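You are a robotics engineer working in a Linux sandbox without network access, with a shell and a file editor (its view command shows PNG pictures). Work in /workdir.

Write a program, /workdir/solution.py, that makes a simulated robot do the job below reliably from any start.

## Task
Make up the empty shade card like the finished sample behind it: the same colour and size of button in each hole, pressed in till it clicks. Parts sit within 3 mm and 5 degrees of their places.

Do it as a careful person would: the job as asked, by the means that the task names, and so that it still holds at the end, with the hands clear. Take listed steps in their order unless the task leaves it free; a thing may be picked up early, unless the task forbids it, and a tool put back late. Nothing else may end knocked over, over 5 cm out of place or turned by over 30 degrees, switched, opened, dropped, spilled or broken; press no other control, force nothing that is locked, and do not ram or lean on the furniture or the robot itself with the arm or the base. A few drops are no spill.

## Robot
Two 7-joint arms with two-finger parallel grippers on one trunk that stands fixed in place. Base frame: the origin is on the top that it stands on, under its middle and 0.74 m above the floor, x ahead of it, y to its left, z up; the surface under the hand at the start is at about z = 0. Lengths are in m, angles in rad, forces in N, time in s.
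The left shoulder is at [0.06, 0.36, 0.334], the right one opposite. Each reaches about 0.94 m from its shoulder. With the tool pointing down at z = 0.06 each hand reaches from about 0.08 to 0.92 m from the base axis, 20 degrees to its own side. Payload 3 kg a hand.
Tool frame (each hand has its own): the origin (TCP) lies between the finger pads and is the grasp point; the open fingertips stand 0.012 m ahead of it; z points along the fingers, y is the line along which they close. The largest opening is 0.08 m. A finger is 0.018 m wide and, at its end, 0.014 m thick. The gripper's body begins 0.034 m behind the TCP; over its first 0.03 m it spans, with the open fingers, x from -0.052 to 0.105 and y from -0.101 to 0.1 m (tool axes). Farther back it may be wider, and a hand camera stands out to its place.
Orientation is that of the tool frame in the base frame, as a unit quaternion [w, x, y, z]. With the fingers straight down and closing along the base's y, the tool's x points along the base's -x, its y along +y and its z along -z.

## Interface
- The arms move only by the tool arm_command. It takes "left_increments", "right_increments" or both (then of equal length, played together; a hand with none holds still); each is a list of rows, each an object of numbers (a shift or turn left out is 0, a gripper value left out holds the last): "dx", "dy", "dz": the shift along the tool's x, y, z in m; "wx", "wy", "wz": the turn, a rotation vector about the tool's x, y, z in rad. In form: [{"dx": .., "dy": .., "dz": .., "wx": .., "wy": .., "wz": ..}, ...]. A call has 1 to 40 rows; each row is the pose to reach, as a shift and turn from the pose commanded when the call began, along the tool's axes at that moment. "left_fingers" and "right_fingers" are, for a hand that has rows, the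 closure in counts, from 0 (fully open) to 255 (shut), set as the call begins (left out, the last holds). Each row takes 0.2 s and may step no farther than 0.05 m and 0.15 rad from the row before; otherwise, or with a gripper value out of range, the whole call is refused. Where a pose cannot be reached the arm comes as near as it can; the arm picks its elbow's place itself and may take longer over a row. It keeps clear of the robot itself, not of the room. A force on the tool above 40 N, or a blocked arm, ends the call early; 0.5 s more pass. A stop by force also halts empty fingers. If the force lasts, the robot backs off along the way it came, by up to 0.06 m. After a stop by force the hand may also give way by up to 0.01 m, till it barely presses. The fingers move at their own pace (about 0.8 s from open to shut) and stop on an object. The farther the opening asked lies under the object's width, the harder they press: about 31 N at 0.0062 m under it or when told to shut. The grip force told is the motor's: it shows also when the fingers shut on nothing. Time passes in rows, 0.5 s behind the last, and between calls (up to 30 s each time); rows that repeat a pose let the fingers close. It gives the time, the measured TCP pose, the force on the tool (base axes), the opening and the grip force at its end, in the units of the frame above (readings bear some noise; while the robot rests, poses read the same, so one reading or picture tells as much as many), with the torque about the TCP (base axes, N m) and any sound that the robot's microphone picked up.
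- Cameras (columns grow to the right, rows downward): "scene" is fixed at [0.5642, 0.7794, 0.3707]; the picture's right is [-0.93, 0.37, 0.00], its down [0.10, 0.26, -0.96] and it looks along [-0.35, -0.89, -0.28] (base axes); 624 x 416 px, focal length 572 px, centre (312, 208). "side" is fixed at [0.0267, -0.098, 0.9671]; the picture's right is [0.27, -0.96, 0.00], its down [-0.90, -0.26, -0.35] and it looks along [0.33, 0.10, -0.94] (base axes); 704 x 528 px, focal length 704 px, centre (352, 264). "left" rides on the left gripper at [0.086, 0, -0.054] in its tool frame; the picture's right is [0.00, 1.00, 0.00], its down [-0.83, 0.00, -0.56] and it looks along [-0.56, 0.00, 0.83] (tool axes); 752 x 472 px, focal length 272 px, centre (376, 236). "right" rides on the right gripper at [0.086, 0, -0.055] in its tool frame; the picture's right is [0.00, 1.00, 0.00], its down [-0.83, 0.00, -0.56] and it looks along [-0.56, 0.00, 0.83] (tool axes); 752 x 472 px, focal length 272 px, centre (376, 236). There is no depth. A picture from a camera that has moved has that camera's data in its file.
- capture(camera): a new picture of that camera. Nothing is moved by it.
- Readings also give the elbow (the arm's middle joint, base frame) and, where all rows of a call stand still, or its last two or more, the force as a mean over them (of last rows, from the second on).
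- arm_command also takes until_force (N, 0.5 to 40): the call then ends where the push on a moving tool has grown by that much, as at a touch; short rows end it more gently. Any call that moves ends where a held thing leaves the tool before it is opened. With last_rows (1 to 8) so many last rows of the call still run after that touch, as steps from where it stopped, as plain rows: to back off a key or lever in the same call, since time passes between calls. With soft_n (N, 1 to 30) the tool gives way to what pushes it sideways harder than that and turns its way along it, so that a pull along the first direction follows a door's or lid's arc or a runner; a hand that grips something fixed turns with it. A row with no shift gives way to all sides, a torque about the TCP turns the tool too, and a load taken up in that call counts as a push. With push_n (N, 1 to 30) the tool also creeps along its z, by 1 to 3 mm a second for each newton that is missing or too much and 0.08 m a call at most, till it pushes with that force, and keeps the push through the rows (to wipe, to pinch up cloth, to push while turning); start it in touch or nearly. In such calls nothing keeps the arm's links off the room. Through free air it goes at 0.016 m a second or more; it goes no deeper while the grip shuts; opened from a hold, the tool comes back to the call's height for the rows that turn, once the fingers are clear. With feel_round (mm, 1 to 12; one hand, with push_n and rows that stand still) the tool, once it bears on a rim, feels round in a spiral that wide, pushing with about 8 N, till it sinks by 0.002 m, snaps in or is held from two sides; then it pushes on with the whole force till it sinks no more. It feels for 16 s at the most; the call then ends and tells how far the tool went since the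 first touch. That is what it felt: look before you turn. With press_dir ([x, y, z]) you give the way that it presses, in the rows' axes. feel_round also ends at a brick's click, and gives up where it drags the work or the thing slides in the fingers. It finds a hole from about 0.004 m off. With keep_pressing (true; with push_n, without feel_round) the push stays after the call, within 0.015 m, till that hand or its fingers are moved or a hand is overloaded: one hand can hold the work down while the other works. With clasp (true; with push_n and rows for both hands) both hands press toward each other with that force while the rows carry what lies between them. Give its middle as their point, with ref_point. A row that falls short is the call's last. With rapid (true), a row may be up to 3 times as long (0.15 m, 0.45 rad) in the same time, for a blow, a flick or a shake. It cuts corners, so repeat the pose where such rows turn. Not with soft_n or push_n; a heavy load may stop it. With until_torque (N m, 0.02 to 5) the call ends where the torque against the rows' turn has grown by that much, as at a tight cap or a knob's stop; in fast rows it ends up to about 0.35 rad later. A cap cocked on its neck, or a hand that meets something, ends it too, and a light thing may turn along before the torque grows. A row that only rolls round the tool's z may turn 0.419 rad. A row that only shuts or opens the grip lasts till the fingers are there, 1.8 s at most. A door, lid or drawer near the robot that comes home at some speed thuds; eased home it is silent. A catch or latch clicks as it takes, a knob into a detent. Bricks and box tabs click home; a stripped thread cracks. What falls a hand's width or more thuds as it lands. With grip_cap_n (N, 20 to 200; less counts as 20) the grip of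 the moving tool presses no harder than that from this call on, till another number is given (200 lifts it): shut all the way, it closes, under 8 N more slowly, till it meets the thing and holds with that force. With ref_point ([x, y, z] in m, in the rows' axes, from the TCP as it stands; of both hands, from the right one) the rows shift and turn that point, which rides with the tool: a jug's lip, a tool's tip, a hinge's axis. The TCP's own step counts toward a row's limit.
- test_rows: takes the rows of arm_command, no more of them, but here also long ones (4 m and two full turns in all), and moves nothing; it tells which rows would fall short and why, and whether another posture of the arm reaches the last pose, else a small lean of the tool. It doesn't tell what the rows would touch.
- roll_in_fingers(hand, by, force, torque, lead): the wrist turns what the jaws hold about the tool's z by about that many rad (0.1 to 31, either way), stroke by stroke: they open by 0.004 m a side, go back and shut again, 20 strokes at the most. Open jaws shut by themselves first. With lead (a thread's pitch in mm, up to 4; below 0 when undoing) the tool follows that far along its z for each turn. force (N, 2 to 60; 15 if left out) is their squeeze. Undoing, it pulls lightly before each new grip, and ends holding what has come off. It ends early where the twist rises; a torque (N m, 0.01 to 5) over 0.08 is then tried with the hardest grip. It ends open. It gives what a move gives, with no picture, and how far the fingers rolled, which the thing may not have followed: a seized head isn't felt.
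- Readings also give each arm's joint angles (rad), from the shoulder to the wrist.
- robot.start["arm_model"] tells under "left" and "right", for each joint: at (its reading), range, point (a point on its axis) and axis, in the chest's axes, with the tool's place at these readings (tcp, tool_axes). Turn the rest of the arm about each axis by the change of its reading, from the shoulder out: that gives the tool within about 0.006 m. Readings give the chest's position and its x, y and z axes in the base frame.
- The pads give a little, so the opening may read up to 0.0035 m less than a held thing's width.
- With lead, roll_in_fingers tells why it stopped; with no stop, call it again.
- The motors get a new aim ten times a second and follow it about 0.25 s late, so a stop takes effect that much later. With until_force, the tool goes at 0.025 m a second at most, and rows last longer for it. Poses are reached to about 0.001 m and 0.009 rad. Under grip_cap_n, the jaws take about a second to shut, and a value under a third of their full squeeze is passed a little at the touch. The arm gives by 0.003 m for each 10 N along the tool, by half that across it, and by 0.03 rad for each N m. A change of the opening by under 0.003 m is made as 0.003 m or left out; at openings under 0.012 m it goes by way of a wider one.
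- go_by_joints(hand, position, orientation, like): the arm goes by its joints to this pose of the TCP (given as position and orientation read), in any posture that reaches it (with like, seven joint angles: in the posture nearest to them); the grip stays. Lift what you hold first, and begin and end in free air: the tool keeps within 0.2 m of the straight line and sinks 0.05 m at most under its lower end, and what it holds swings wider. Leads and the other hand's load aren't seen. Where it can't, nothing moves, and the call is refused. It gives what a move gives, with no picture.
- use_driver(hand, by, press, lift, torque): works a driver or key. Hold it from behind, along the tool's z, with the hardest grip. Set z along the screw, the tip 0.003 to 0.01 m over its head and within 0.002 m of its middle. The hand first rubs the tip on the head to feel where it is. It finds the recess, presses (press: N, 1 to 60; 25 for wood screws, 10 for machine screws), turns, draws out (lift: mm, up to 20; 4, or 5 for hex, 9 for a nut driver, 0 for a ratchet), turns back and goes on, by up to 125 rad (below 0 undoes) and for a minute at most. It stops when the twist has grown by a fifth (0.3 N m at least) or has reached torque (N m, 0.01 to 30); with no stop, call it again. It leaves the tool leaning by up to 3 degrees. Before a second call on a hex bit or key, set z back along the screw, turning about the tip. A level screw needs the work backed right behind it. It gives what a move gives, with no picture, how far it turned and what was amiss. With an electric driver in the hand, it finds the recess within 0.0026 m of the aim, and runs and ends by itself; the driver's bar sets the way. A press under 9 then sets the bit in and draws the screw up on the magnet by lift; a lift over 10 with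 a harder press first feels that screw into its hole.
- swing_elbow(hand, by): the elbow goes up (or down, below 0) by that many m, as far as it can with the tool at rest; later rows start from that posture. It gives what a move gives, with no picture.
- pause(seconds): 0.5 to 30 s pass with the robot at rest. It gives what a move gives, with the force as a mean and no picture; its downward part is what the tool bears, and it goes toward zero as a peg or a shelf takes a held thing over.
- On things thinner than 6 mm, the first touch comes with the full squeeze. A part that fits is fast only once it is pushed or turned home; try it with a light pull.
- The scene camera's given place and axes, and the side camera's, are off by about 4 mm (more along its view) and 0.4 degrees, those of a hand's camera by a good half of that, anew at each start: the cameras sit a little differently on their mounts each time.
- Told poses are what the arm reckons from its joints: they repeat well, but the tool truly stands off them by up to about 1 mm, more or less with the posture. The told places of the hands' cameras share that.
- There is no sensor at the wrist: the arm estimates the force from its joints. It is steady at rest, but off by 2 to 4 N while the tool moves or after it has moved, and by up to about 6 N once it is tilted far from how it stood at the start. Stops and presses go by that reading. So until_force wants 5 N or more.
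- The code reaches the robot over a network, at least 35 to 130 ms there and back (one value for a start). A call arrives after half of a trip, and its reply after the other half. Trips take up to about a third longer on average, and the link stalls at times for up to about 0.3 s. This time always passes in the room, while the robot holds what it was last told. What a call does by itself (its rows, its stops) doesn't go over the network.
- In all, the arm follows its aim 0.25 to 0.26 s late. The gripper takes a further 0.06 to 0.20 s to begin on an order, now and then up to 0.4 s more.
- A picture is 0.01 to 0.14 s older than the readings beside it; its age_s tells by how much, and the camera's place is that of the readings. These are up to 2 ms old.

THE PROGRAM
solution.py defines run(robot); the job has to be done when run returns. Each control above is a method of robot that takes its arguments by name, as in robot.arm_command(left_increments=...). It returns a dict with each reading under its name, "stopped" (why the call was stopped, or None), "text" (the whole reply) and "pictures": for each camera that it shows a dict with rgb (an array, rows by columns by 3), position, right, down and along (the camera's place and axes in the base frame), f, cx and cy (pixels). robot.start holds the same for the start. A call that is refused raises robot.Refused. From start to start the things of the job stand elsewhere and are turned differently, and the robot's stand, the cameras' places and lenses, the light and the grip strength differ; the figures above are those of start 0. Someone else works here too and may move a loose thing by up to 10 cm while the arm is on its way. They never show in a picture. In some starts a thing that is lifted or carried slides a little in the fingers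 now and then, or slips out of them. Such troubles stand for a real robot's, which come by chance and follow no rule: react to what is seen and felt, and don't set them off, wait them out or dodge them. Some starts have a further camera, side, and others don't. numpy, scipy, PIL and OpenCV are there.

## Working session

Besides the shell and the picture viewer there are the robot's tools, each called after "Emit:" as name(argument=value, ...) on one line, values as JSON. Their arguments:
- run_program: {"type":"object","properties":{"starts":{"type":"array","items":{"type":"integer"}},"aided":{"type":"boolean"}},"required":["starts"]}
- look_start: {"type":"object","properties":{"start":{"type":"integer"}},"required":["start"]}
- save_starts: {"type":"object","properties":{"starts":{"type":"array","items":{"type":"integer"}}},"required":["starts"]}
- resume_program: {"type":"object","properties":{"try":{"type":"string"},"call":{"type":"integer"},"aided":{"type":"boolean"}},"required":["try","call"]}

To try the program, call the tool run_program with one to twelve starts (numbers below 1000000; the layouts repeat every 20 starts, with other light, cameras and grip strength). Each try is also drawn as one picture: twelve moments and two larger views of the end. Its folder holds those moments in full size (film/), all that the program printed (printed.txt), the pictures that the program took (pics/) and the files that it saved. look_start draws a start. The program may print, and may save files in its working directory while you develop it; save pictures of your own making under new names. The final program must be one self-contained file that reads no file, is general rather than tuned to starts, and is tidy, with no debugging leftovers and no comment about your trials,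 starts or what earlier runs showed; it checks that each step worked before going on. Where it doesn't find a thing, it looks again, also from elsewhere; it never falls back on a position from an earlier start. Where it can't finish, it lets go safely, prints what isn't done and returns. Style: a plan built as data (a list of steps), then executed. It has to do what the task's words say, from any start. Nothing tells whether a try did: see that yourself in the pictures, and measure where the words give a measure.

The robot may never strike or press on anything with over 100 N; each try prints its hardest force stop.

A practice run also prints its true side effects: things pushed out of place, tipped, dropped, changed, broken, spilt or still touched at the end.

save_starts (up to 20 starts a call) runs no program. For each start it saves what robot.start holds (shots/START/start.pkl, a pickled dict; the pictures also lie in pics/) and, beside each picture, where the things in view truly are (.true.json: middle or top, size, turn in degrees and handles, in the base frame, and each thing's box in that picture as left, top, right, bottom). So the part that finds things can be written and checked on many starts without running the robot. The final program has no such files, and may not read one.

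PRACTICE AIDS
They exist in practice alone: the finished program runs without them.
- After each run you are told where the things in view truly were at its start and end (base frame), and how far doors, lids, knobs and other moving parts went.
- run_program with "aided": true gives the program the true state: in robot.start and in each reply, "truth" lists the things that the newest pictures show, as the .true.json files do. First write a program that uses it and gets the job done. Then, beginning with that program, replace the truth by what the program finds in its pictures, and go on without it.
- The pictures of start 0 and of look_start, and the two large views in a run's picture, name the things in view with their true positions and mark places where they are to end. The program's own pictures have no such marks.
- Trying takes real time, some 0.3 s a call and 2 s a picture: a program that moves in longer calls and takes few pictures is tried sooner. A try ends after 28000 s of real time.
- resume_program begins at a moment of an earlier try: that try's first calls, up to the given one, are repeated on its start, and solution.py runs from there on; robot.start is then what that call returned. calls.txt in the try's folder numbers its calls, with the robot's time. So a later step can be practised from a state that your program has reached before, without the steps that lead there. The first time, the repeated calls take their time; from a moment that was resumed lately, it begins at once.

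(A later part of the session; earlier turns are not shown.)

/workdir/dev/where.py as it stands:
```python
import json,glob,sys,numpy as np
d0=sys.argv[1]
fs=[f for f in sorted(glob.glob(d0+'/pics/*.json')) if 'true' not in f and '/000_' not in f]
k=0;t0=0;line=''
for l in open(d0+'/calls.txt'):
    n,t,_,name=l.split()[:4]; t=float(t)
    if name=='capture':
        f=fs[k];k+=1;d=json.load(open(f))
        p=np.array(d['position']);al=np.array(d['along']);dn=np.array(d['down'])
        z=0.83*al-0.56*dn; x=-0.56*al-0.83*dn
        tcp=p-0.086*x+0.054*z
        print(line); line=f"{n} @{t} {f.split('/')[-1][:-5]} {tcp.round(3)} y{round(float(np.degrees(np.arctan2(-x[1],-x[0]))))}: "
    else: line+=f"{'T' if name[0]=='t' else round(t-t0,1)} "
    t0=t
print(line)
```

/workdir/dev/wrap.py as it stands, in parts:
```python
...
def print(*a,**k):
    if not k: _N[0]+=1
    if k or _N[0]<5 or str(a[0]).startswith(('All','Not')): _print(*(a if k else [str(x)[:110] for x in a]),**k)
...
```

```bash
cd /workdir && md5sum solution.py && wc -l solution.py && python3 dev/where.py runs/045_start8041 | tail -40; grep -n -i "force" runs/045_start8041/printed.txt | head
```

```text
bba5e5a7872c4afb19c97f36415e2445  solution.py
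1688 solution.py
2.4 2.3 2.8 
4 @7.5 005_right [ 0.401 -0.13   0.26 ] y0: T 1.8 
7 @10.1 008_right [ 0.421 -0.006  0.231] y0: T 1.8 
10 @12.1 011_right [ 0.4   -0.129  0.261] y0: T 1.9 
13 @14.9 015_right [ 0.282 -0.003  0.101] y-5: T 1.8 
16 @16.9 018_right [ 0.282 -0.001  0.071] y41: T 2.2 
19 @19.2 022_right [ 0.282 -0.001  0.1  ] y93: T 2.6 
22 @22.5 025_right [0.505 0.023 0.216] y25: T 0.9 
25 @23.8 028_right [ 0.505 -0.028  0.216] y26: T 1.6 2.8 2.5 
30 @31.0 035_left [0.401 0.13  0.26 ] y0: T 1.9 
33 @33.8 038_left [ 0.279 -0.024  0.101] y3: T 1.7 
36 @35.7 041_left [ 0.279 -0.025  0.071] y-43: T 2.0 
39 @37.8 045_left [ 0.279 -0.025  0.101] y-95: T 2.5 
42 @45.2 049_left [0.369 0.194 0.06 ] y-28: 1.1 1.5 1.3 T 2.3 
48 @51.6 056_left [0.212 0.049 0.061] y-38: 1.0 2.3 1.2 T 0.7 3.0 
55 @60.3 064_left [0.368 0.252 0.059] y-19: 1.8 1.6 1.2 T 3.0 
61 @68.1 072_left [ 0.232 -0.045  0.061] y-58: 1.1 2.3 1.3 T 0.8 1.9 
68 @75.9 080_left [ 0.297 -0.237  0.059] y-69: 1.1 1.5 1.2 T 1.7 
74 @81.6 087_left [ 0.243 -0.092  0.062] y-68: 1.2 2.3 1.3 T 0.9 1.5 
81 @89.2 095_left [ 0.243 -0.176  0.06 ] y-71: 1.0 1.6 1.2 T 2.1 
87 @95.3 102_left [0.268 0.012 0.062] y-59: 1.0 2.3 1.2 T 0.8 2.1 
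94 @103.2 111_left [0.426 0.196 0.06 ] y-7: 1.0 1.6 1.3 T 2.4 
100 @109.6 118_left [ 0.279 -0.036  0.062] y-44: 1.1 2.3 1.3 T 0.8 4.5 
107 @120.0 127_left [0.31  0.25  0.058] y-24: 1.0 1.6 1.2 T 2.8 
113 @126.8 134_left [ 0.289 -0.082  0.061] y-37: 1.1 2.3 0.9 2.8 1.0 4.8 T 2.5 
122 @142.8 145_left [ 0.411 -0.183  0.059] y-57: 1.1 1.5 1.3 T 2.4 
128 @149.3 151_left [0.303 0.069 0.062] y-50: 1.1 2.4 1.3 T 0.8 1.0 
135 @156.1 159_left [0.306 0.068 0.062] y-50: 1.1 2.5 T 0.8 2.3 
141 @163.2 166_left [ 0.24  -0.234  0.061] y-108: 1.0 1.6 1.3 T 2.7 
147 @170.0 173_left [0.316 0.021 0.063] y-53: 1.2 2.3 1.0 T 0.7 2.4 
154 @178.1 180_left [0.424 0.255 0.06 ] y-16: 1.1 1.6 1.2 T 2.7 
160 @184.9 187_left [ 0.324 -0.026  0.062] y-56: 1.1 2.3 1.2 T 0.8 1.9 
167 @192.7 195_left [ 0.352 -0.24   0.06 ] y-64: 1.1 1.5 1.3 T 2.0 
173 @198.8 201_left [ 0.333 -0.072  0.063] y-58: 1.1 2.1 1.3 T 2.8 2.8 2.7 T 4.3 
183 @216.2 213_right [0.253 0.25  0.058] y107: 1.1 2.3 1.3 T 2.6 
189 @223.6 220_right [0.22  0.003 0.062] y48: 1.1 2.4 1.2 T 0.7 1.8 
196 @231.2 227_right [0.256 0.192 0.059] y70: 1.0 1.6 1.2 T 1.7 
202 @236.9 234_right [0.257 0.062 0.062] y65: 1.2 1.8 1.0 2.4 1.0 T 0.7 2.6 
211 @247.8 243_right [0.401 0.131 0.26 ] y0: 1.4 T 1.8 2.7 
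```

Emit:
run_program(starts=[8050,8051,8052,8053,8054,8055,8056,8057,8058,8059])

```text
start 8050: the program ran to its end; ended at 266 s after 215 calls; force stops 0; side effects: none; picture: runs/046_start8050/film.png
truly, at the start (base frame, m): empty shade card middle [0.326, -0.033, 0.007], turned 83.0 degrees; large teal button middle [0.208, 0.189, 0.014], turned 107.0 degrees; medium orange button middle [0.261, 0.206, 0.014], turned 107.0 degrees; large purple button middle [0.315, 0.223, 0.014], turned 107.0 degrees; small purple button middle [0.368, 0.239, 0.014], turned 107.0 degrees; medium pink button middle [0.225, 0.134, 0.014], turned 107.0 degrees; large pink button middle [0.332, 0.167, 0.014], turned 107.0 degrees; medium purple button middle [0.385, 0.184, 0.014], turned 107.0 degrees; medium teal button middle [0.207, -0.218, 0.014], turned 88.0 degrees; small pink button middle [0.375, -0.223, 0.014], turned 88.0 degrees; small teal button middle [0.205, -0.276, 0.014], turned 88.0 degrees; large orange button middle [0.261, -0.277, 0.014], turned 88.0 degrees; small orange button middle [0.317, -0.279, 0.014], turned 88.0 degrees; finished sample card middle [0.56, -0.117, 0.091], turned -83.0 degrees; orange button pot middle [0.455, -0.39, 0.021], turned -90.0 degrees; teal button pot middle [0.37, -0.39, 0.021], turned -90.0 degrees
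truly, at the end (base frame, m): empty shade card middle [0.326, -0.031, 0.007], turned 84.0 degrees; large teal button middle [0.388, -0.056, 0.016], turned -19.0 degrees; medium orange button middle [0.352, 0.044, 0.016], turned 82.0 degrees; large purple button middle [0.393, -0.009, 0.016], turned 105.0 degrees; small purple button middle [0.3, 0.002, 0.016], turned 72.0 degrees; medium pink button middle [0.336, -0.099, 0.016], turned 93.0 degrees; large pink button middle [0.382, -0.104, 0.016], turned 122.0 degrees; medium purple button middle [0.346, -0.003, 0.016], turned 84.0 degrees; medium teal button middle [0.341, -0.051, 0.016], turned -166.0 degrees; small pink button middle [0.289, -0.094, 0.016], turned 61.0 degrees; small teal button middle [0.294, -0.046, 0.016], turned -178.0 degrees; large orange button middle [0.398, 0.039, 0.016], turned 160.0 degrees; small orange button middle [0.305, 0.049, 0.016], turned 105.0 degrees
All twelve buttons clicked home.

start 8051: the program ran to its end; ended at 238 s after 210 calls; force stops 0; side effects: none; picture: runs/046_start8051/film.png
truly, at the start (base frame, m): empty shade card middle [0.286, -0.041, 0.007], turned -101.0 degrees; large teal button middle [0.309, 0.205, 0.014], turned 98.0 degrees; medium orange button middle [0.365, 0.212, 0.014], turned 98.0 degrees; large purple button middle [0.42, 0.22, 0.014], turned 98.0 degrees; small purple button middle [0.476, 0.228, 0.014], turned 98.0 degrees; medium pink button middle [0.317, 0.147, 0.014], turned 98.0 degrees; large pink button middle [0.428, 0.163, 0.014], turned 98.0 degrees; medium purple button middle [0.484, 0.17, 0.014], turned 98.0 degrees; medium teal button middle [0.223, -0.208, 0.014], turned 89.0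 degrees; small pink button middle [0.391, -0.209, 0.014], turned 89.0 degrees; small teal button middle [0.222, -0.266, 0.014], turned 89.0 degrees; large orange button middle [0.278, -0.266, 0.014], turned 89.0 degrees; small orange button middle [0.334, -0.267, 0.014], turned 89.0 degrees; leaflet middle [0.629, -0.58, 0.133], turned -90.0 degrees; orange button pot middle [0.455, -0.39, 0.021], turned -90.0 degrees; teal button pot middle [0.37, -0.39, 0.021], turned -90.0 degrees
truly, at the end (base frame, m): empty shade card middle [0.287, -0.04, 0.007], turned -101.0 degrees; large teal button middle [0.228, -0.011, 0.016], turned 81.0 degrees; medium orange button middle [0.256, -0.114, 0.016], turned 64.0 degrees; large purple button middle [0.219, -0.058, 0.016], turned 59.0 degrees; small purple button middle [0.311, -0.076, 0.016], turned 56.0 degrees; medium pink button middle [0.283, 0.028, 0.016], turned 81.0 degrees; large pink button middle [0.237, 0.036, 0.016], turned 64.0 degrees; medium purple button middle [0.265, -0.067, 0.016], turned 58.0 degrees; medium teal button middle [0.274, -0.02, 0.016], turned 163.0 degrees; small pink button middle [0.329, 0.019, 0.016], turned 71.0 degrees; small teal button middle [0.32, -0.028, 0.016], turned -174.0 degrees; large orange button middle [0.21, -0.105, 0.016], turned 88.0 degrees; small orange button middle [0.302, -0.123, 0.016], turned 92.0 degrees
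All twelve buttons clicked home.

start 8052: the program ran to its end; ended at 249 s after 205 calls; force stops 0; side effects: none; picture: runs/046_start8052/film.png
truly, at the start (base frame, m): empty shade card middle [0.325, -0.002, 0.007], turned -74.0 degrees; large teal button middle [0.223, 0.236, 0.014], turned 111.0 degrees; medium orange button middle [0.275, 0.256, 0.014], turned 111.0 degrees; large purple button middle [0.327, 0.276, 0.014], turned 111.0 degrees; small purple button middle [0.38, 0.296, 0.014], turned 111.0 degrees; medium pink button middle [0.244, 0.182, 0.014], turned 111.0 degrees; large pink button middle [0.348, 0.222, 0.014], turned 111.0 degrees; medium purple button middle [0.4, 0.242, 0.014], turned 111.0 degrees; medium teal button middle [0.317, -0.207, 0.014], turned 98.0 degrees; small pink button middle [0.483, -0.182, 0.014], turned 98.0 degrees; small teal button middle [0.325, -0.264, 0.014], turned 98.0 degrees; large orange button middle [0.381, -0.256, 0.014], turned 98.0 degrees; small orange button middle [0.436, -0.248, 0.014], turned 98.0 degrees; small black button middle [0.428, -0.19, 0.014], turned 98.0 degrees; finished sample card middle [0.568, 0.011, 0.091], turned -88.0 degrees; large black button middle [0.372, -0.198, 0.014], turned 98.0 degrees
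truly, at the end (base frame, m): empty shade card middle [0.325, -0.001, 0.007], turned -74.0 degrees; large teal button middle [0.259, -0.002, 0.016], turned 28.0 degrees; medium orange button middle [0.331, -0.081, 0.016], turned 86.0 degrees; large purple button middle [0.272, -0.048, 0.016], turned 65.0 degrees; small purple button middle [0.363, -0.022, 0.016], turned 71.0 degrees; medium pink button middle [0.291, 0.057, 0.016], turned 100.0 degrees; large pink button middle [0.246, 0.044, 0.016], turned 77.0 degrees; medium purple button middle [0.317, -0.035, 0.016], turned 98.0 degrees; medium teal button middle [0.304, 0.011, 0.016], turned 109.0 degrees; small pink button middle [0.336, 0.07, 0.016], turned 129.0 degrees; small teal button middle [0.349, 0.024, 0.016], turned 123.0 degrees; large orange button middle [0.286, -0.094, 0.016], turned 97.0 degrees; small orange button middle [0.376, -0.068, 0.016], turned 128.0 degrees
All twelve buttons clicked home.

start 8053: the program ran to its end; ended at 232 s after 209 calls; force stops 0; side effects: none; picture: runs/046_start8053/film.png
truly, at the start (base frame, m): empty shade card middle [0.306, -0.041, 0.007], turned -78.0 degrees; large teal button middle [0.145, 0.195, 0.014], turned 100.0 degrees; medium orange button middle [0.201, 0.205, 0.014], turned 100.0 degrees; large purple button middle [0.256, 0.215, 0.014], turned 100.0 degrees; small purple button middle [0.311, 0.225, 0.014], turned 100.0 degrees; medium pink button middle [0.156, 0.138, 0.014], turned 100.0 degrees; large pink button middle [0.266, 0.158, 0.014], turned 100.0 degrees; medium purple button middle [0.321, 0.168, 0.014], turned 100.0 degrees; medium teal button middle [0.229, -0.215, 0.014], turned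 91.0 degrees; small pink button middle [0.397, -0.212, 0.014], turned 91.0 degrees; small teal button middle [0.23, -0.273, 0.014], turned 91.0 degrees; large orange button middle [0.286, -0.272, 0.014], turned 91.0 degrees; small orange button middle [0.342, -0.271, 0.014], turned 91.0 degrees; finished sample card middle [0.552, 0.024, 0.091], turned -92.0 degrees; orange button pot middle [0.455, -0.39, 0.021], turned -90.0 degrees; small black button middle [0.341, -0.213, 0.014], turned 91.0 degrees
truly, at the end (base frame, m): empty shade card middle [0.306, -0.041, 0.007], turned -78.0 degrees; large teal button middle [0.24, -0.036, 0.016], turned 45.0 degrees; medium orange button middle [0.306, -0.121, 0.016], turned 35.0 degrees; large purple button middle [0.25, -0.083, 0.016], turned 83.0 degrees; small purple button middle [0.342, -0.064, 0.016], turned 70.0 degrees; medium pink button middle [0.276, 0.02, 0.016], turned 80.0 degrees; large pink button middle [0.23, 0.011, 0.016], turned 81.0 degrees; medium purple button middle [0.296, -0.074, 0.016], turned 93.0 degrees; medium teal button middle [0.286, -0.027, 0.016], turned 131.0 degrees; small pink button middle [0.322, 0.03, 0.016], turned 98.0 degrees; small teal button middle [0.332, -0.017, 0.016], turned -179.0 degrees; large orange button middle [0.26, -0.13, 0.016], turned 93.0 degrees; small orange button middle [0.352, -0.111, 0.016], turned 107.0 degrees
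All twelve buttons clicked home.

start 8054: the program ran to its end; ended at 253 s after 209 calls; force stops 0; side effects: none; picture: runs/046_start8054/film.png
truly, at the start (base frame, m): empty shade card middle [0.266, -0.036, 0.007], turned -83.0 degrees; large teal button middle [0.119, 0.187, 0.014], turned 106.0 degrees; medium orange button middle [0.173, 0.202, 0.014], turned 106.0 degrees; large purple button middle [0.227, 0.218, 0.014], turned 106.0 degrees; small purple button middle [0.281, 0.234, 0.014], turned 106.0 degrees; medium pink button middle [0.136, 0.131, 0.014], turned 106.0 degrees; large pink button middle [0.243, 0.163, 0.014], turned 106.0 degrees; medium purple button middle [0.297, 0.178, 0.014], turned 106.0 degrees; medium teal button middle [0.282, -0.242, 0.014], turned 82.0 degrees; small pink button middle [0.448, -0.265, 0.014], turned 82.0 degrees; small teal button middle [0.274, -0.3, 0.014], turned 82.0 degrees; large orange button middle [0.329, -0.307, 0.014], turned 82.0 degrees; small orange button middle [0.385, -0.315, 0.014], turned 82.0 degrees; finished sample card middle [0.529, -0.046, 0.091], turned -100.0 degrees; orange button pot middle [0.405, -0.39, 0.021], turned -90.0 degrees; small black button middle [0.393, -0.257, 0.014], turned 82.0 degrees
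truly, at the end (base frame, m): empty shade card middle [0.266, -0.035, 0.007], turned -82.0 degrees; large teal button middle [0.2, -0.026, 0.016], turned 133.0 degrees; medium orange button middle [0.259, -0.115, 0.016], turned 44.0 degrees; large purple button middle [0.206, -0.074, 0.016], turned 71.0 degrees; small purple button middle [0.299, -0.061, 0.016], turned 88.0 degrees; medium pink button middle [0.24, 0.028, 0.016], turned 91.0 degrees; large pink button middle [0.194, 0.021, 0.016], turned 81.0 degrees; medium purple button middle [0.253, -0.067, 0.016], turned 79.0 degrees; medium teal button middle [0.246, -0.02, 0.016], turned 88.0 degrees; small pink button middle [0.287, 0.034, 0.016], turned 86.0 degrees; small teal button middle [0.293, -0.014, 0.016], turned 139.0 degrees; large orange button middle [0.213, -0.121, 0.016], turned 87.0 degrees; small orange button middle [0.306, -0.109, 0.016], turned 92.0 degrees
All twelve buttons clicked home.

start 8055: the program ran to its end; ended at 246 s after 204 calls; force stops 0; side effects: none; picture: runs/046_start8055/film.png
truly, at the start (base frame, m): empty shade card middle [0.294, -0.06, 0.007], turned -93.0 degrees; large teal button middle [0.257, 0.162, 0.014], turned 97.0 degrees; medium orange button middle [0.312, 0.168, 0.014], turned 97.0 degrees; large purple button middle [0.368, 0.174, 0.014], turned 97.0 degrees; small purple button middle [0.424, 0.181, 0.014], turned 97.0 degrees; medium pink button middle [0.263, 0.104, 0.014], turned 97.0 degrees; large pink button middle [0.375, 0.117, 0.014], turned 97.0 degrees; medium purple button middle [0.43, 0.123, 0.014], turned 97.0 degrees; medium teal button middle [0.218, -0.23, 0.014], turned 95.0 degrees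; small pink button middle [0.386, -0.216, 0.014], turned 95.0 degrees; small teal button middle [0.223, -0.288, 0.014], turned 95.0 degrees; large orange button middle [0.279, -0.283, 0.014], turned 95.0 degrees; small orange button middle [0.335, -0.279, 0.014], turned 95.0 degrees; finished sample card middle [0.558, -0.128, 0.091], turned -95.0 degrees; orange button pot middle [0.455, -0.39, 0.021], turned -90.0 degrees; leaflet middle [0.629, -0.58, 0.133], turned -90.0 degrees
truly, at the end (base frame, m): empty shade card middle [0.295, -0.06, 0.007], turned -92.0 degrees; large teal button middle [0.232, -0.04, 0.016], turned 93.0 degrees; medium orange button middle [0.275, -0.138, 0.016], turned 76.0 degrees; large purple button middle [0.23, -0.088, 0.016], turned 58.0 degrees; small purple button middle [0.324, -0.092, 0.016], turned 64.0 degrees; medium pink button middle [0.281, 0.006, 0.016], turned 90.0 degrees; large pink button middle [0.234, 0.008, 0.016], turned 71.0 degrees; medium purple button middle [0.277, -0.09, 0.016], turned 72.0 degrees; medium teal button middle [0.279, -0.042, 0.016], turned -174.0 degrees; small pink button middle [0.328, 0.004, 0.016], turned 70.0 degrees; small teal button middle [0.326, -0.044, 0.016], turned -169.0 degrees; large orange button middle [0.228, -0.136, 0.016], turned 103.0 degrees; small orange button middle [0.322, -0.14, 0.016], turned 99.0 degrees
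All twelve buttons clicked home.

start 8056: the program ran to its end; ended at 275 s after 225 calls; force stops 0; side effects: none; picture: runs/046_start8056/film.png
truly, at the start (base frame, m): empty shade card middle [0.323, -0.063, 0.007], turned -3.0 degrees; large teal button middle [0.157, 0.153, 0.014], turned 119.0 degrees; medium orange button middle [0.206, 0.18, 0.014], turned 119.0 degrees; large purple button middle [0.255, 0.208, 0.014], turned 119.0 degrees; small purple button middle [0.304, 0.235, 0.014], turned 119.0 degrees; medium pink button middle [0.186, 0.102, 0.014], turned 119.0 degrees; large pink button middle [0.283, 0.157, 0.014], turned 119.0 degrees; medium purple button middle [0.332, 0.184, 0.014], turned 119.0 degrees; medium teal button middle [0.277, -0.259, 0.014], turned 98.0 degrees; small pink button middle [0.443, -0.235, 0.014], turned 98.0 degrees; small teal button middle [0.285, -0.317, 0.014], turned 98.0 degrees; large orange button middle [0.341, -0.308, 0.014], turned 98.0 degrees; small orange button middle [0.396, -0.3, 0.014], turned 98.0 degrees; small black button middle [0.388, -0.243, 0.014], turned 98.0 degrees; orange button pot middle [0.455, -0.39, 0.021], turned -90.0 degrees; button block middle [0.364, -0.276, 0.006], turned -82.0 degrees
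truly, at the end (base frame, m): empty shade card middle [0.323, -0.063, 0.007], turned -3.0 degrees; large teal button middle [0.302, -0.126, 0.016], turned 84.0 degrees; medium orange button middle [0.4, -0.084, 0.016], turned 75.0 degrees; large purple button middle [0.35, -0.128, 0.016], turned 87.0 degrees; small purple button middle [0.355, -0.034, 0.016], turned 93.0 degrees; medium pink button middle [0.256, -0.076, 0.016], turned 100.0 degrees; large pink button middle [0.254, -0.123, 0.016], turned 85.0 degrees; medium purple button middle [0.352, -0.081, 0.016], turned 95.0 degrees; medium teal button middle [0.304, -0.079, 0.016], turned 108.0 degrees; small pink button middle [0.259, -0.029, 0.016], turned 92.0 degrees; small teal button middle [0.307, -0.032, 0.016], turned 121.0 degrees; large orange button middle [0.398, -0.131, 0.016], turned 153.0 degrees; small orange button middle [0.403, -0.037, 0.016], turned 147.0 degrees
All twelve buttons clicked home.

start 8057: the program ran to its end; ended at 243 s after 211 calls; force stops 0; side effects: none; picture: runs/046_start8057/film.png
truly, at the start (base frame, m): empty shade card middle [0.288, -0.051, 0.007], turned -94.0 degrees; large teal button middle [0.258, 0.216, 0.014], turned 76.0 degrees; medium orange button middle [0.313, 0.202, 0.014], turned 76.0 degrees; large purple button middle [0.367, 0.188, 0.014], turned 76.0 degrees; small purple button middle [0.421, 0.174, 0.014], turned 76.0 degrees; medium pink button middle [0.244, 0.16, 0.014], turned 76.0 degrees; large pink button middle [0.352, 0.132, 0.014], turned 76.0 degrees; medium purple button middle [0.407, 0.118, 0.014], turned 76.0 degrees; medium teal button middle [0.354, -0.215, 0.014], turned 88.0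 degrees; small pink button middle [0.522, -0.222, 0.014], turned 88.0 degrees; small teal button middle [0.351, -0.273, 0.014], turned 88.0 degrees; large orange button middle [0.407, -0.276, 0.014], turned 88.0 degrees; small orange button middle [0.463, -0.278, 0.014], turned 88.0 degrees; small black button middle [0.466, -0.22, 0.014], turned 88.0 degrees; large black button middle [0.41, -0.218, 0.014], turned 88.0 degrees; button block middle [0.436, -0.248, 0.006], turned -92.0 degrees
truly, at the end (base frame, m): empty shade card middle [0.288, -0.052, 0.007], turned -95.0 degrees; large teal button middle [0.226, -0.029, 0.016], turned 51.0 degrees; medium orange button middle [0.265, -0.128, 0.016], turned 48.0 degrees; large purple button middle [0.222, -0.077, 0.016], turned 52.0 degrees; small purple button middle [0.315, -0.084, 0.016], turned 42.0 degrees; medium pink button middle [0.276, 0.015, 0.016], turned 48.0 degrees; large pink button middle [0.229, 0.019, 0.016], turned 49.0 degrees; medium purple button middle [0.269, -0.081, 0.016], turned 54.0 degrees; medium teal button middle [0.272, -0.033, 0.016], turned 88.0 degrees; small pink button middle [0.323, 0.011, 0.016], turned 88.0 degrees; small teal button middle [0.319, -0.036, 0.016], turned 95.0 degrees; large orange button middle [0.218, -0.125, 0.016], turned 94.0 degrees; small orange button middle [0.312, -0.132, 0.016], turned 82.0 degrees
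All twelve buttons clicked home.

start 8058: the program ran to its end; ended at 280 s after 225 calls; force stops 0; side effects: none; picture: runs/046_start8058/film.png
truly, at the start (base frame, m): empty shade card middle [0.341, -0.066, 0.007], turned -84.0 degrees; large teal button middle [0.32, 0.202, 0.014], turned 104.0 degrees; medium orange button middle [0.374, 0.216, 0.014], turned 104.0 degrees; large purple button middle [0.429, 0.229, 0.014], turned 104.0 degrees; small purple button middle [0.483, 0.242, 0.014], turned 104.0 degrees; medium pink button middle [0.334, 0.146, 0.014], turned 104.0 degrees; large pink button middle [0.443, 0.173, 0.014], turned 104.0 degrees; medium purple button middle [0.497, 0.186, 0.014], turned 104.0 degrees; medium teal button middle [0.184, -0.259, 0.014], turned 89.0 degrees; small pink button middle [0.352, -0.262, 0.014], turned 89.0 degrees; small teal button middle [0.183, -0.317, 0.014], turned 89.0 degrees; large orange button middle [0.239, -0.318, 0.014], turned 89.0 degrees; small orange button middle [0.295, -0.319, 0.014], turned 89.0 degrees; orange button pot middle [0.455, -0.39, 0.021], turned -90.0 degrees; teal button pot middle [0.37, -0.39, 0.021], turned -90.0 degrees; finished sample card middle [0.585, -0.067, 0.091], turned -81.0 degrees
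truly, at the end (base frame, m): empty shade card middle [0.34, -0.066, 0.007], turned -85.0 degrees; large teal button middle [0.275, -0.054, 0.016], turned 73.0 degrees; medium orange button middle [0.331, -0.145, 0.016], turned 83.0 degrees; large purple button middle [0.28, -0.102, 0.016], turned 59.0 degrees; small purple button middle [0.373, -0.093, 0.016], turned 65.0 degrees; medium pink button middle [0.317, -0.002, 0.016], turned 96.0 degrees; large pink button middle [0.27, -0.006, 0.016], turned 69.0 degrees; medium purple button middle [0.326, -0.097, 0.016], turned 83.0 degrees; medium teal button middle [0.322, -0.049, 0.016], turned -146.0 degrees; small pink button middle [0.364, 0.003, 0.016], turned 104.0 degrees; small teal button middle [0.369, -0.045, 0.016], turned -174.0 degrees; large orange button middle [0.284, -0.149, 0.016], turned -167.0 degrees; small orange button middle [0.378, -0.14, 0.016], turned 119.0 degrees
All twelve buttons clicked home.

start 8059: the program ran to its end; ended at 279 s after 236 calls; force stops 0; side effects: none; picture: runs/046_start8059/film.png
truly, at the start (base frame, m): empty shade card middle [0.292, -0.065, 0.007], turned 81.0 degrees; large teal button middle [0.219, 0.184, 0.014], turned 97.0 degrees; medium orange button middle [0.275, 0.191, 0.014], turned 97.0 degrees; large purple button middle [0.33, 0.198, 0.014], turned 97.0 degrees; small purple button middle [0.386, 0.205, 0.014], turned 97.0 degrees; medium pink button middle [0.227, 0.126, 0.014], turned 97.0 degrees; large pink button middle [0.338, 0.141, 0.014], turned 97.0 degrees; medium purple button middle [0.393, 0.148, 0.014], turned 97.0 degrees; medium teal button middle [0.34, -0.238, 0.014], turned 84.0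 degrees; small pink button middle [0.507, -0.256, 0.014], turned 84.0 degrees; small teal button middle [0.334, -0.295, 0.014], turned 84.0 degrees; large orange button middle [0.389, -0.302, 0.014], turned 84.0 degrees; small orange button middle [0.445, -0.308, 0.014], turned 84.0 degrees; finished sample card middle [0.58, -0.003, 0.091], turned -109.0 degrees; orange button pot middle [0.455, -0.39, 0.021], turned -90.0 degrees; small black button middle [0.451, -0.25, 0.014], turned 84.0 degrees
truly, at the end (base frame, m): empty shade card middle [0.293, -0.064, 0.007], turned 81.0 degrees; large teal button middle [0.353, -0.092, 0.016], turned 66.0 degrees; medium orange button middle [0.322, 0.011, 0.016], turned 81.0 degrees; large purple button middle [0.361, -0.044, 0.016], turned 73.0 degrees; small purple button middle [0.268, -0.029, 0.016], turned 60.0 degrees; medium pink button middle [0.299, -0.132, 0.016], turned 86.0 degrees; large pink button middle [0.345, -0.139, 0.016], turned 67.0 degrees; medium purple button middle [0.314, -0.037, 0.016], turned 71.0 degrees; medium teal button middle [0.306, -0.084, 0.016], turned 86.0 degrees; small pink button middle [0.252, -0.124, 0.016], turned 69.0 degrees; small teal button middle [0.26, -0.077, 0.016], turned 84.0 degrees; large orange button middle [0.368, 0.003, 0.016], turned 116.0 degrees; small orange button middle [0.275, 0.018, 0.016], turned 102.0 degrees
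All twelve buttons clicked home.
```

```bash
cd /workdir && ls dev | head -60; ls runs/046_start8056; for d in runs/046_start80*; do echo $d: $(cat $d/printed.txt | head -5); done; sed -n 112,124p runs/045_start8041/calls.txt | cut -c1-300
```

```text
a.png
acc.py
b.png
base.py
build.sh
c.png
d1.py
d10.py
d11.py
d2.py
d3.py
d4.py
d5.py
d6.py
d7.py
d8.py
d9.py
e1.py
ease.py
ed.py
final.sh
g1.py
g2.py
g3.py
g4.py
g5.py
layouts.py
leaf.py
light.json
light.py
loads.py
logs.py
m_left0.jpg
m_left1.jpg
m_right0.jpg
m_right1.jpg
m_scene0.jpg
m_scene1.jpg
m_side0.jpg
m_side1.jpg
mnt.py
mont.py
moved.py
moved2.py
moves.py
smp.py
smp2.py
sock.py
stats.py
sum.py
sum.sh
t1.py
t2.py
t3.py
t4.py
t5.py
t6.py
vis0.py
where.py
wrap.py
calls.txt
film
film.png
pics
printed.txt
solution.py
runs/046_start8050: All twelve buttons clicked home.
runs/046_start8051: All twelve buttons clicked home.
runs/046_start8052: All twelve buttons clicked home.
runs/046_start8053: All twelve buttons clicked home.
runs/046_start8054: All twelve buttons clicked home.
runs/046_start8055: All twelve buttons clicked home.
runs/046_start8056: All twelve buttons clicked home.
runs/046_start8057: All twelve buttons clicked home.
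runs/046_start8058: All twelve buttons clicked home.
runs/046_start8059: All twelve buttons clicked home.
112 126.8 s arm_command
113 126.8 s capture
114 127.9 s arm_command
115 130.2 s arm_command
116 131.1 s arm_command
117 133.9 s arm_command
118 134.9 s swing_elbow
119 139.7 s go_by_joints
120 140.2 s test_rows
121 142.7 s arm_command
122 142.8 s capture
123 143.9 s arm_command
124 145.4 s arm_command
```

View /workdir/runs/046_start8056/film.png

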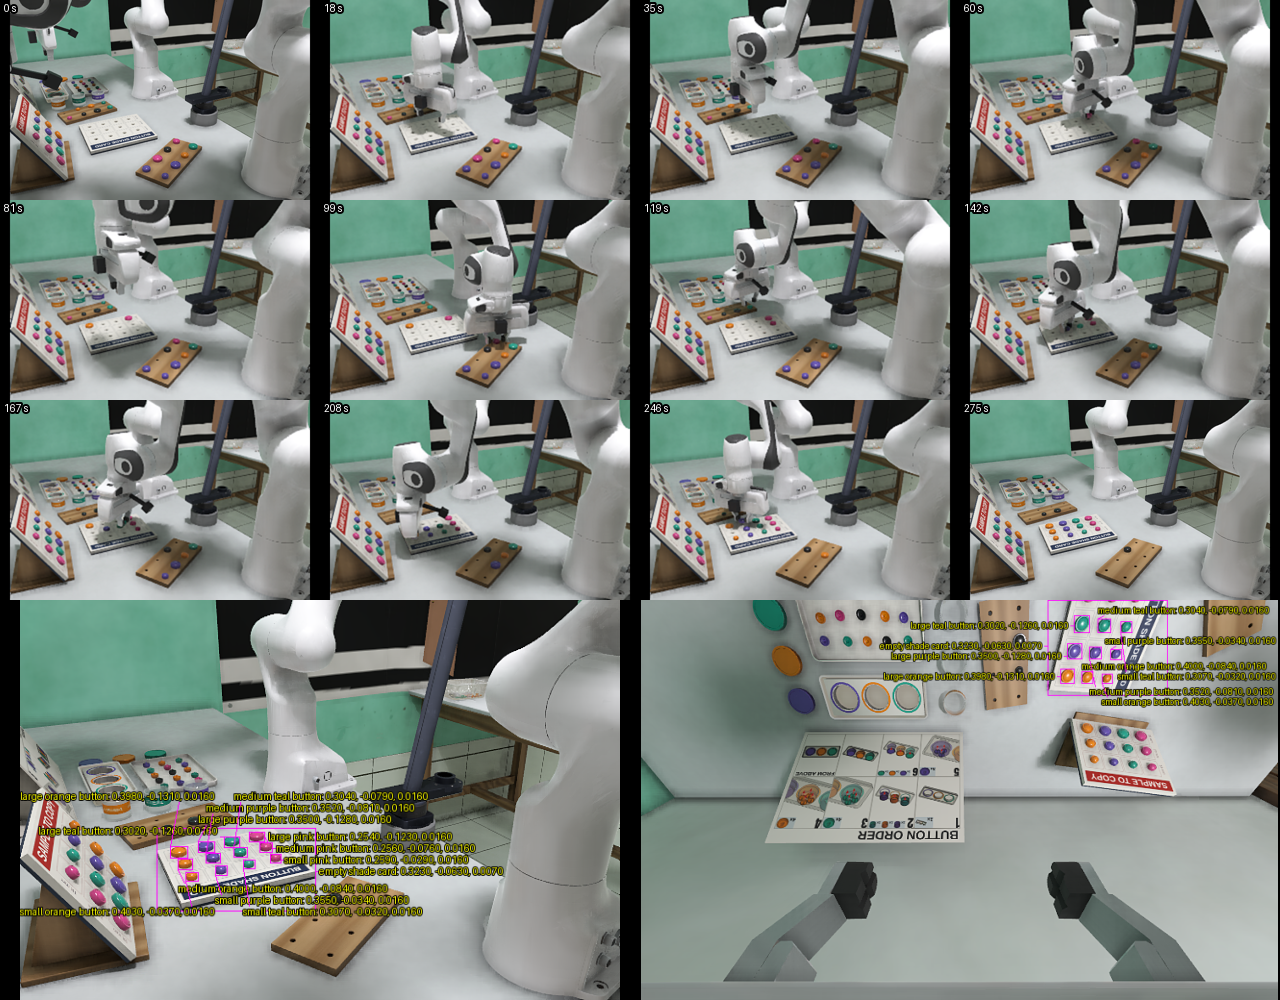

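```bash
cd /workdir && cat > /tmp/chk.py <<'E'
import numpy as np
# order: L teal, M orange, L purple, S purple, M pink, L pink, M purple, M teal, S pink, S teal, L orange, S orange
R={
8050:((.326,-.031,84),[.388,-.056,.352,.044,.393,-.009,.3,.002,.336,-.099,.382,-.104,.346,-.003,.341,-.051,.289,-.094,.294,-.046,.398,.039,.305,.049]),
8051:((.287,-.04,-101),[.228,-.011,.256,-.114,.219,-.058,.311,-.076,.283,.028,.237,.036,.265,-.067,.274,-.02,.329,.019,.32,-.028,.21,-.105,.302,-.123]),
8052:((.325,-.001,-74),[.259,-.002,.331,-.081,.272,-.048,.363,-.022,.291,.057,.246,.044,.317,-.035,.304,.011,.336,.07,.349,.024,.286,-.094,.376,-.068]),
8053:((.306,-.041,-78),[.24,-.036,.306,-.121,.25,-.083,.342,-.064,.276,.02,.23,.011,.296,-.074,.286,-.027,.322,.03,.332,-.017,.26,-.13,.352,-.111]),
8054:((.266,-.035,-82),[.2,-.026,.259,-.115,.206,-.074,.299,-.061,.24,.028,.194,.021,.253,-.067,.246,-.02,.287,.034,.293,-.014,.213,-.121,.306,-.109]),
8055:((.295,-.06,-92),[.232,-.04,.275,-.138,.23,-.088,.324,-.092,.281,.006,.234,.008,.277,-.09,.279,-.042,.328,.004,.326,-.044,.228,-.136,.322,-.14]),
8056:((.323,-.063,-3),[.302,-.126,.4,-.084,.35,-.128,.355,-.034,.256,-.076,.254,-.123,.352,-.081,.304,-.079,.259,-.029,.307,-.032,.398,-.131,.403,-.037]),
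8057:((.288,-.052,-95),[.226,-.029,.265,-.128,.222,-.077,.315,-.084,.276,.015,.229,.019,.269,-.081,.272,-.033,.323,.011,.319,-.036,.218,-.125,.312,-.132]),
8058:((.34,-.066,-85),[.275,-.054,.331,-.145,.28,-.102,.373,-.093,.317,-.002,.27,-.006,.326,-.097,.322,-.049,.364,.003,.369,-.045,.284,-.149,.378,-.14]),
8059:((.293,-.064,81),[.353,-.092,.322,.011,.361,-.044,.268,-.029,.299,-.132,.345,-.139,.314,-.037,.306,-.084,.252,-.124,.26,-.077,.368,.003,.275,.018])}
L={}
for s,((x,y,a),p) in R.items():
    a=np.radians(a);M=np.array([[np.cos(a),-np.sin(a)],[np.sin(a),np.cos(a)]])
    L[s]=(np.reshape(p,(12,2))-[x,y])@M*1000
m=np.mean(list(L.values()),0);print(m.round(1).tolist())
for s,v in L.items():print(s,'worst mm',np.linalg.norm(v-m,axis=1).max().round(1))
E
python3 /tmp/chk.py; md5sum solution.py runs/046_start8050/solution.py runs/045_start8040/solution.py; grep -n -E "open\(|imwrite|\.save\(|truth|pickle" solution.py
```

```text
[[-17.8, -63.8], [78.2, -16.9], [30.2, -63.8], [30.3, 30.1], [-65.9, -16.9], [-65.8, -63.7], [30.2, -16.7], [-17.8, -16.8], [-65.8, 30.3], [-17.9, 30.2], [78.1, -63.7], [78.2, 30.3]]
8050 worst mm 1.5
8051 worst mm 0.7
8052 worst mm 0.8
8053 worst mm 0.9
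8054 worst mm 1.2
8055 worst mm 1.0
8056 worst mm 0.5
8057 worst mm 1.3
8058 worst mm 1.6
8059 worst mm 0.9
bba5e5a7872c4afb19c97f36415e2445  solution.py
bba5e5a7872c4afb19c97f36415e2445  runs/046_start8050/solution.py
bba5e5a7872c4afb19c97f36415e2445  runs/045_start8040/solution.py
```

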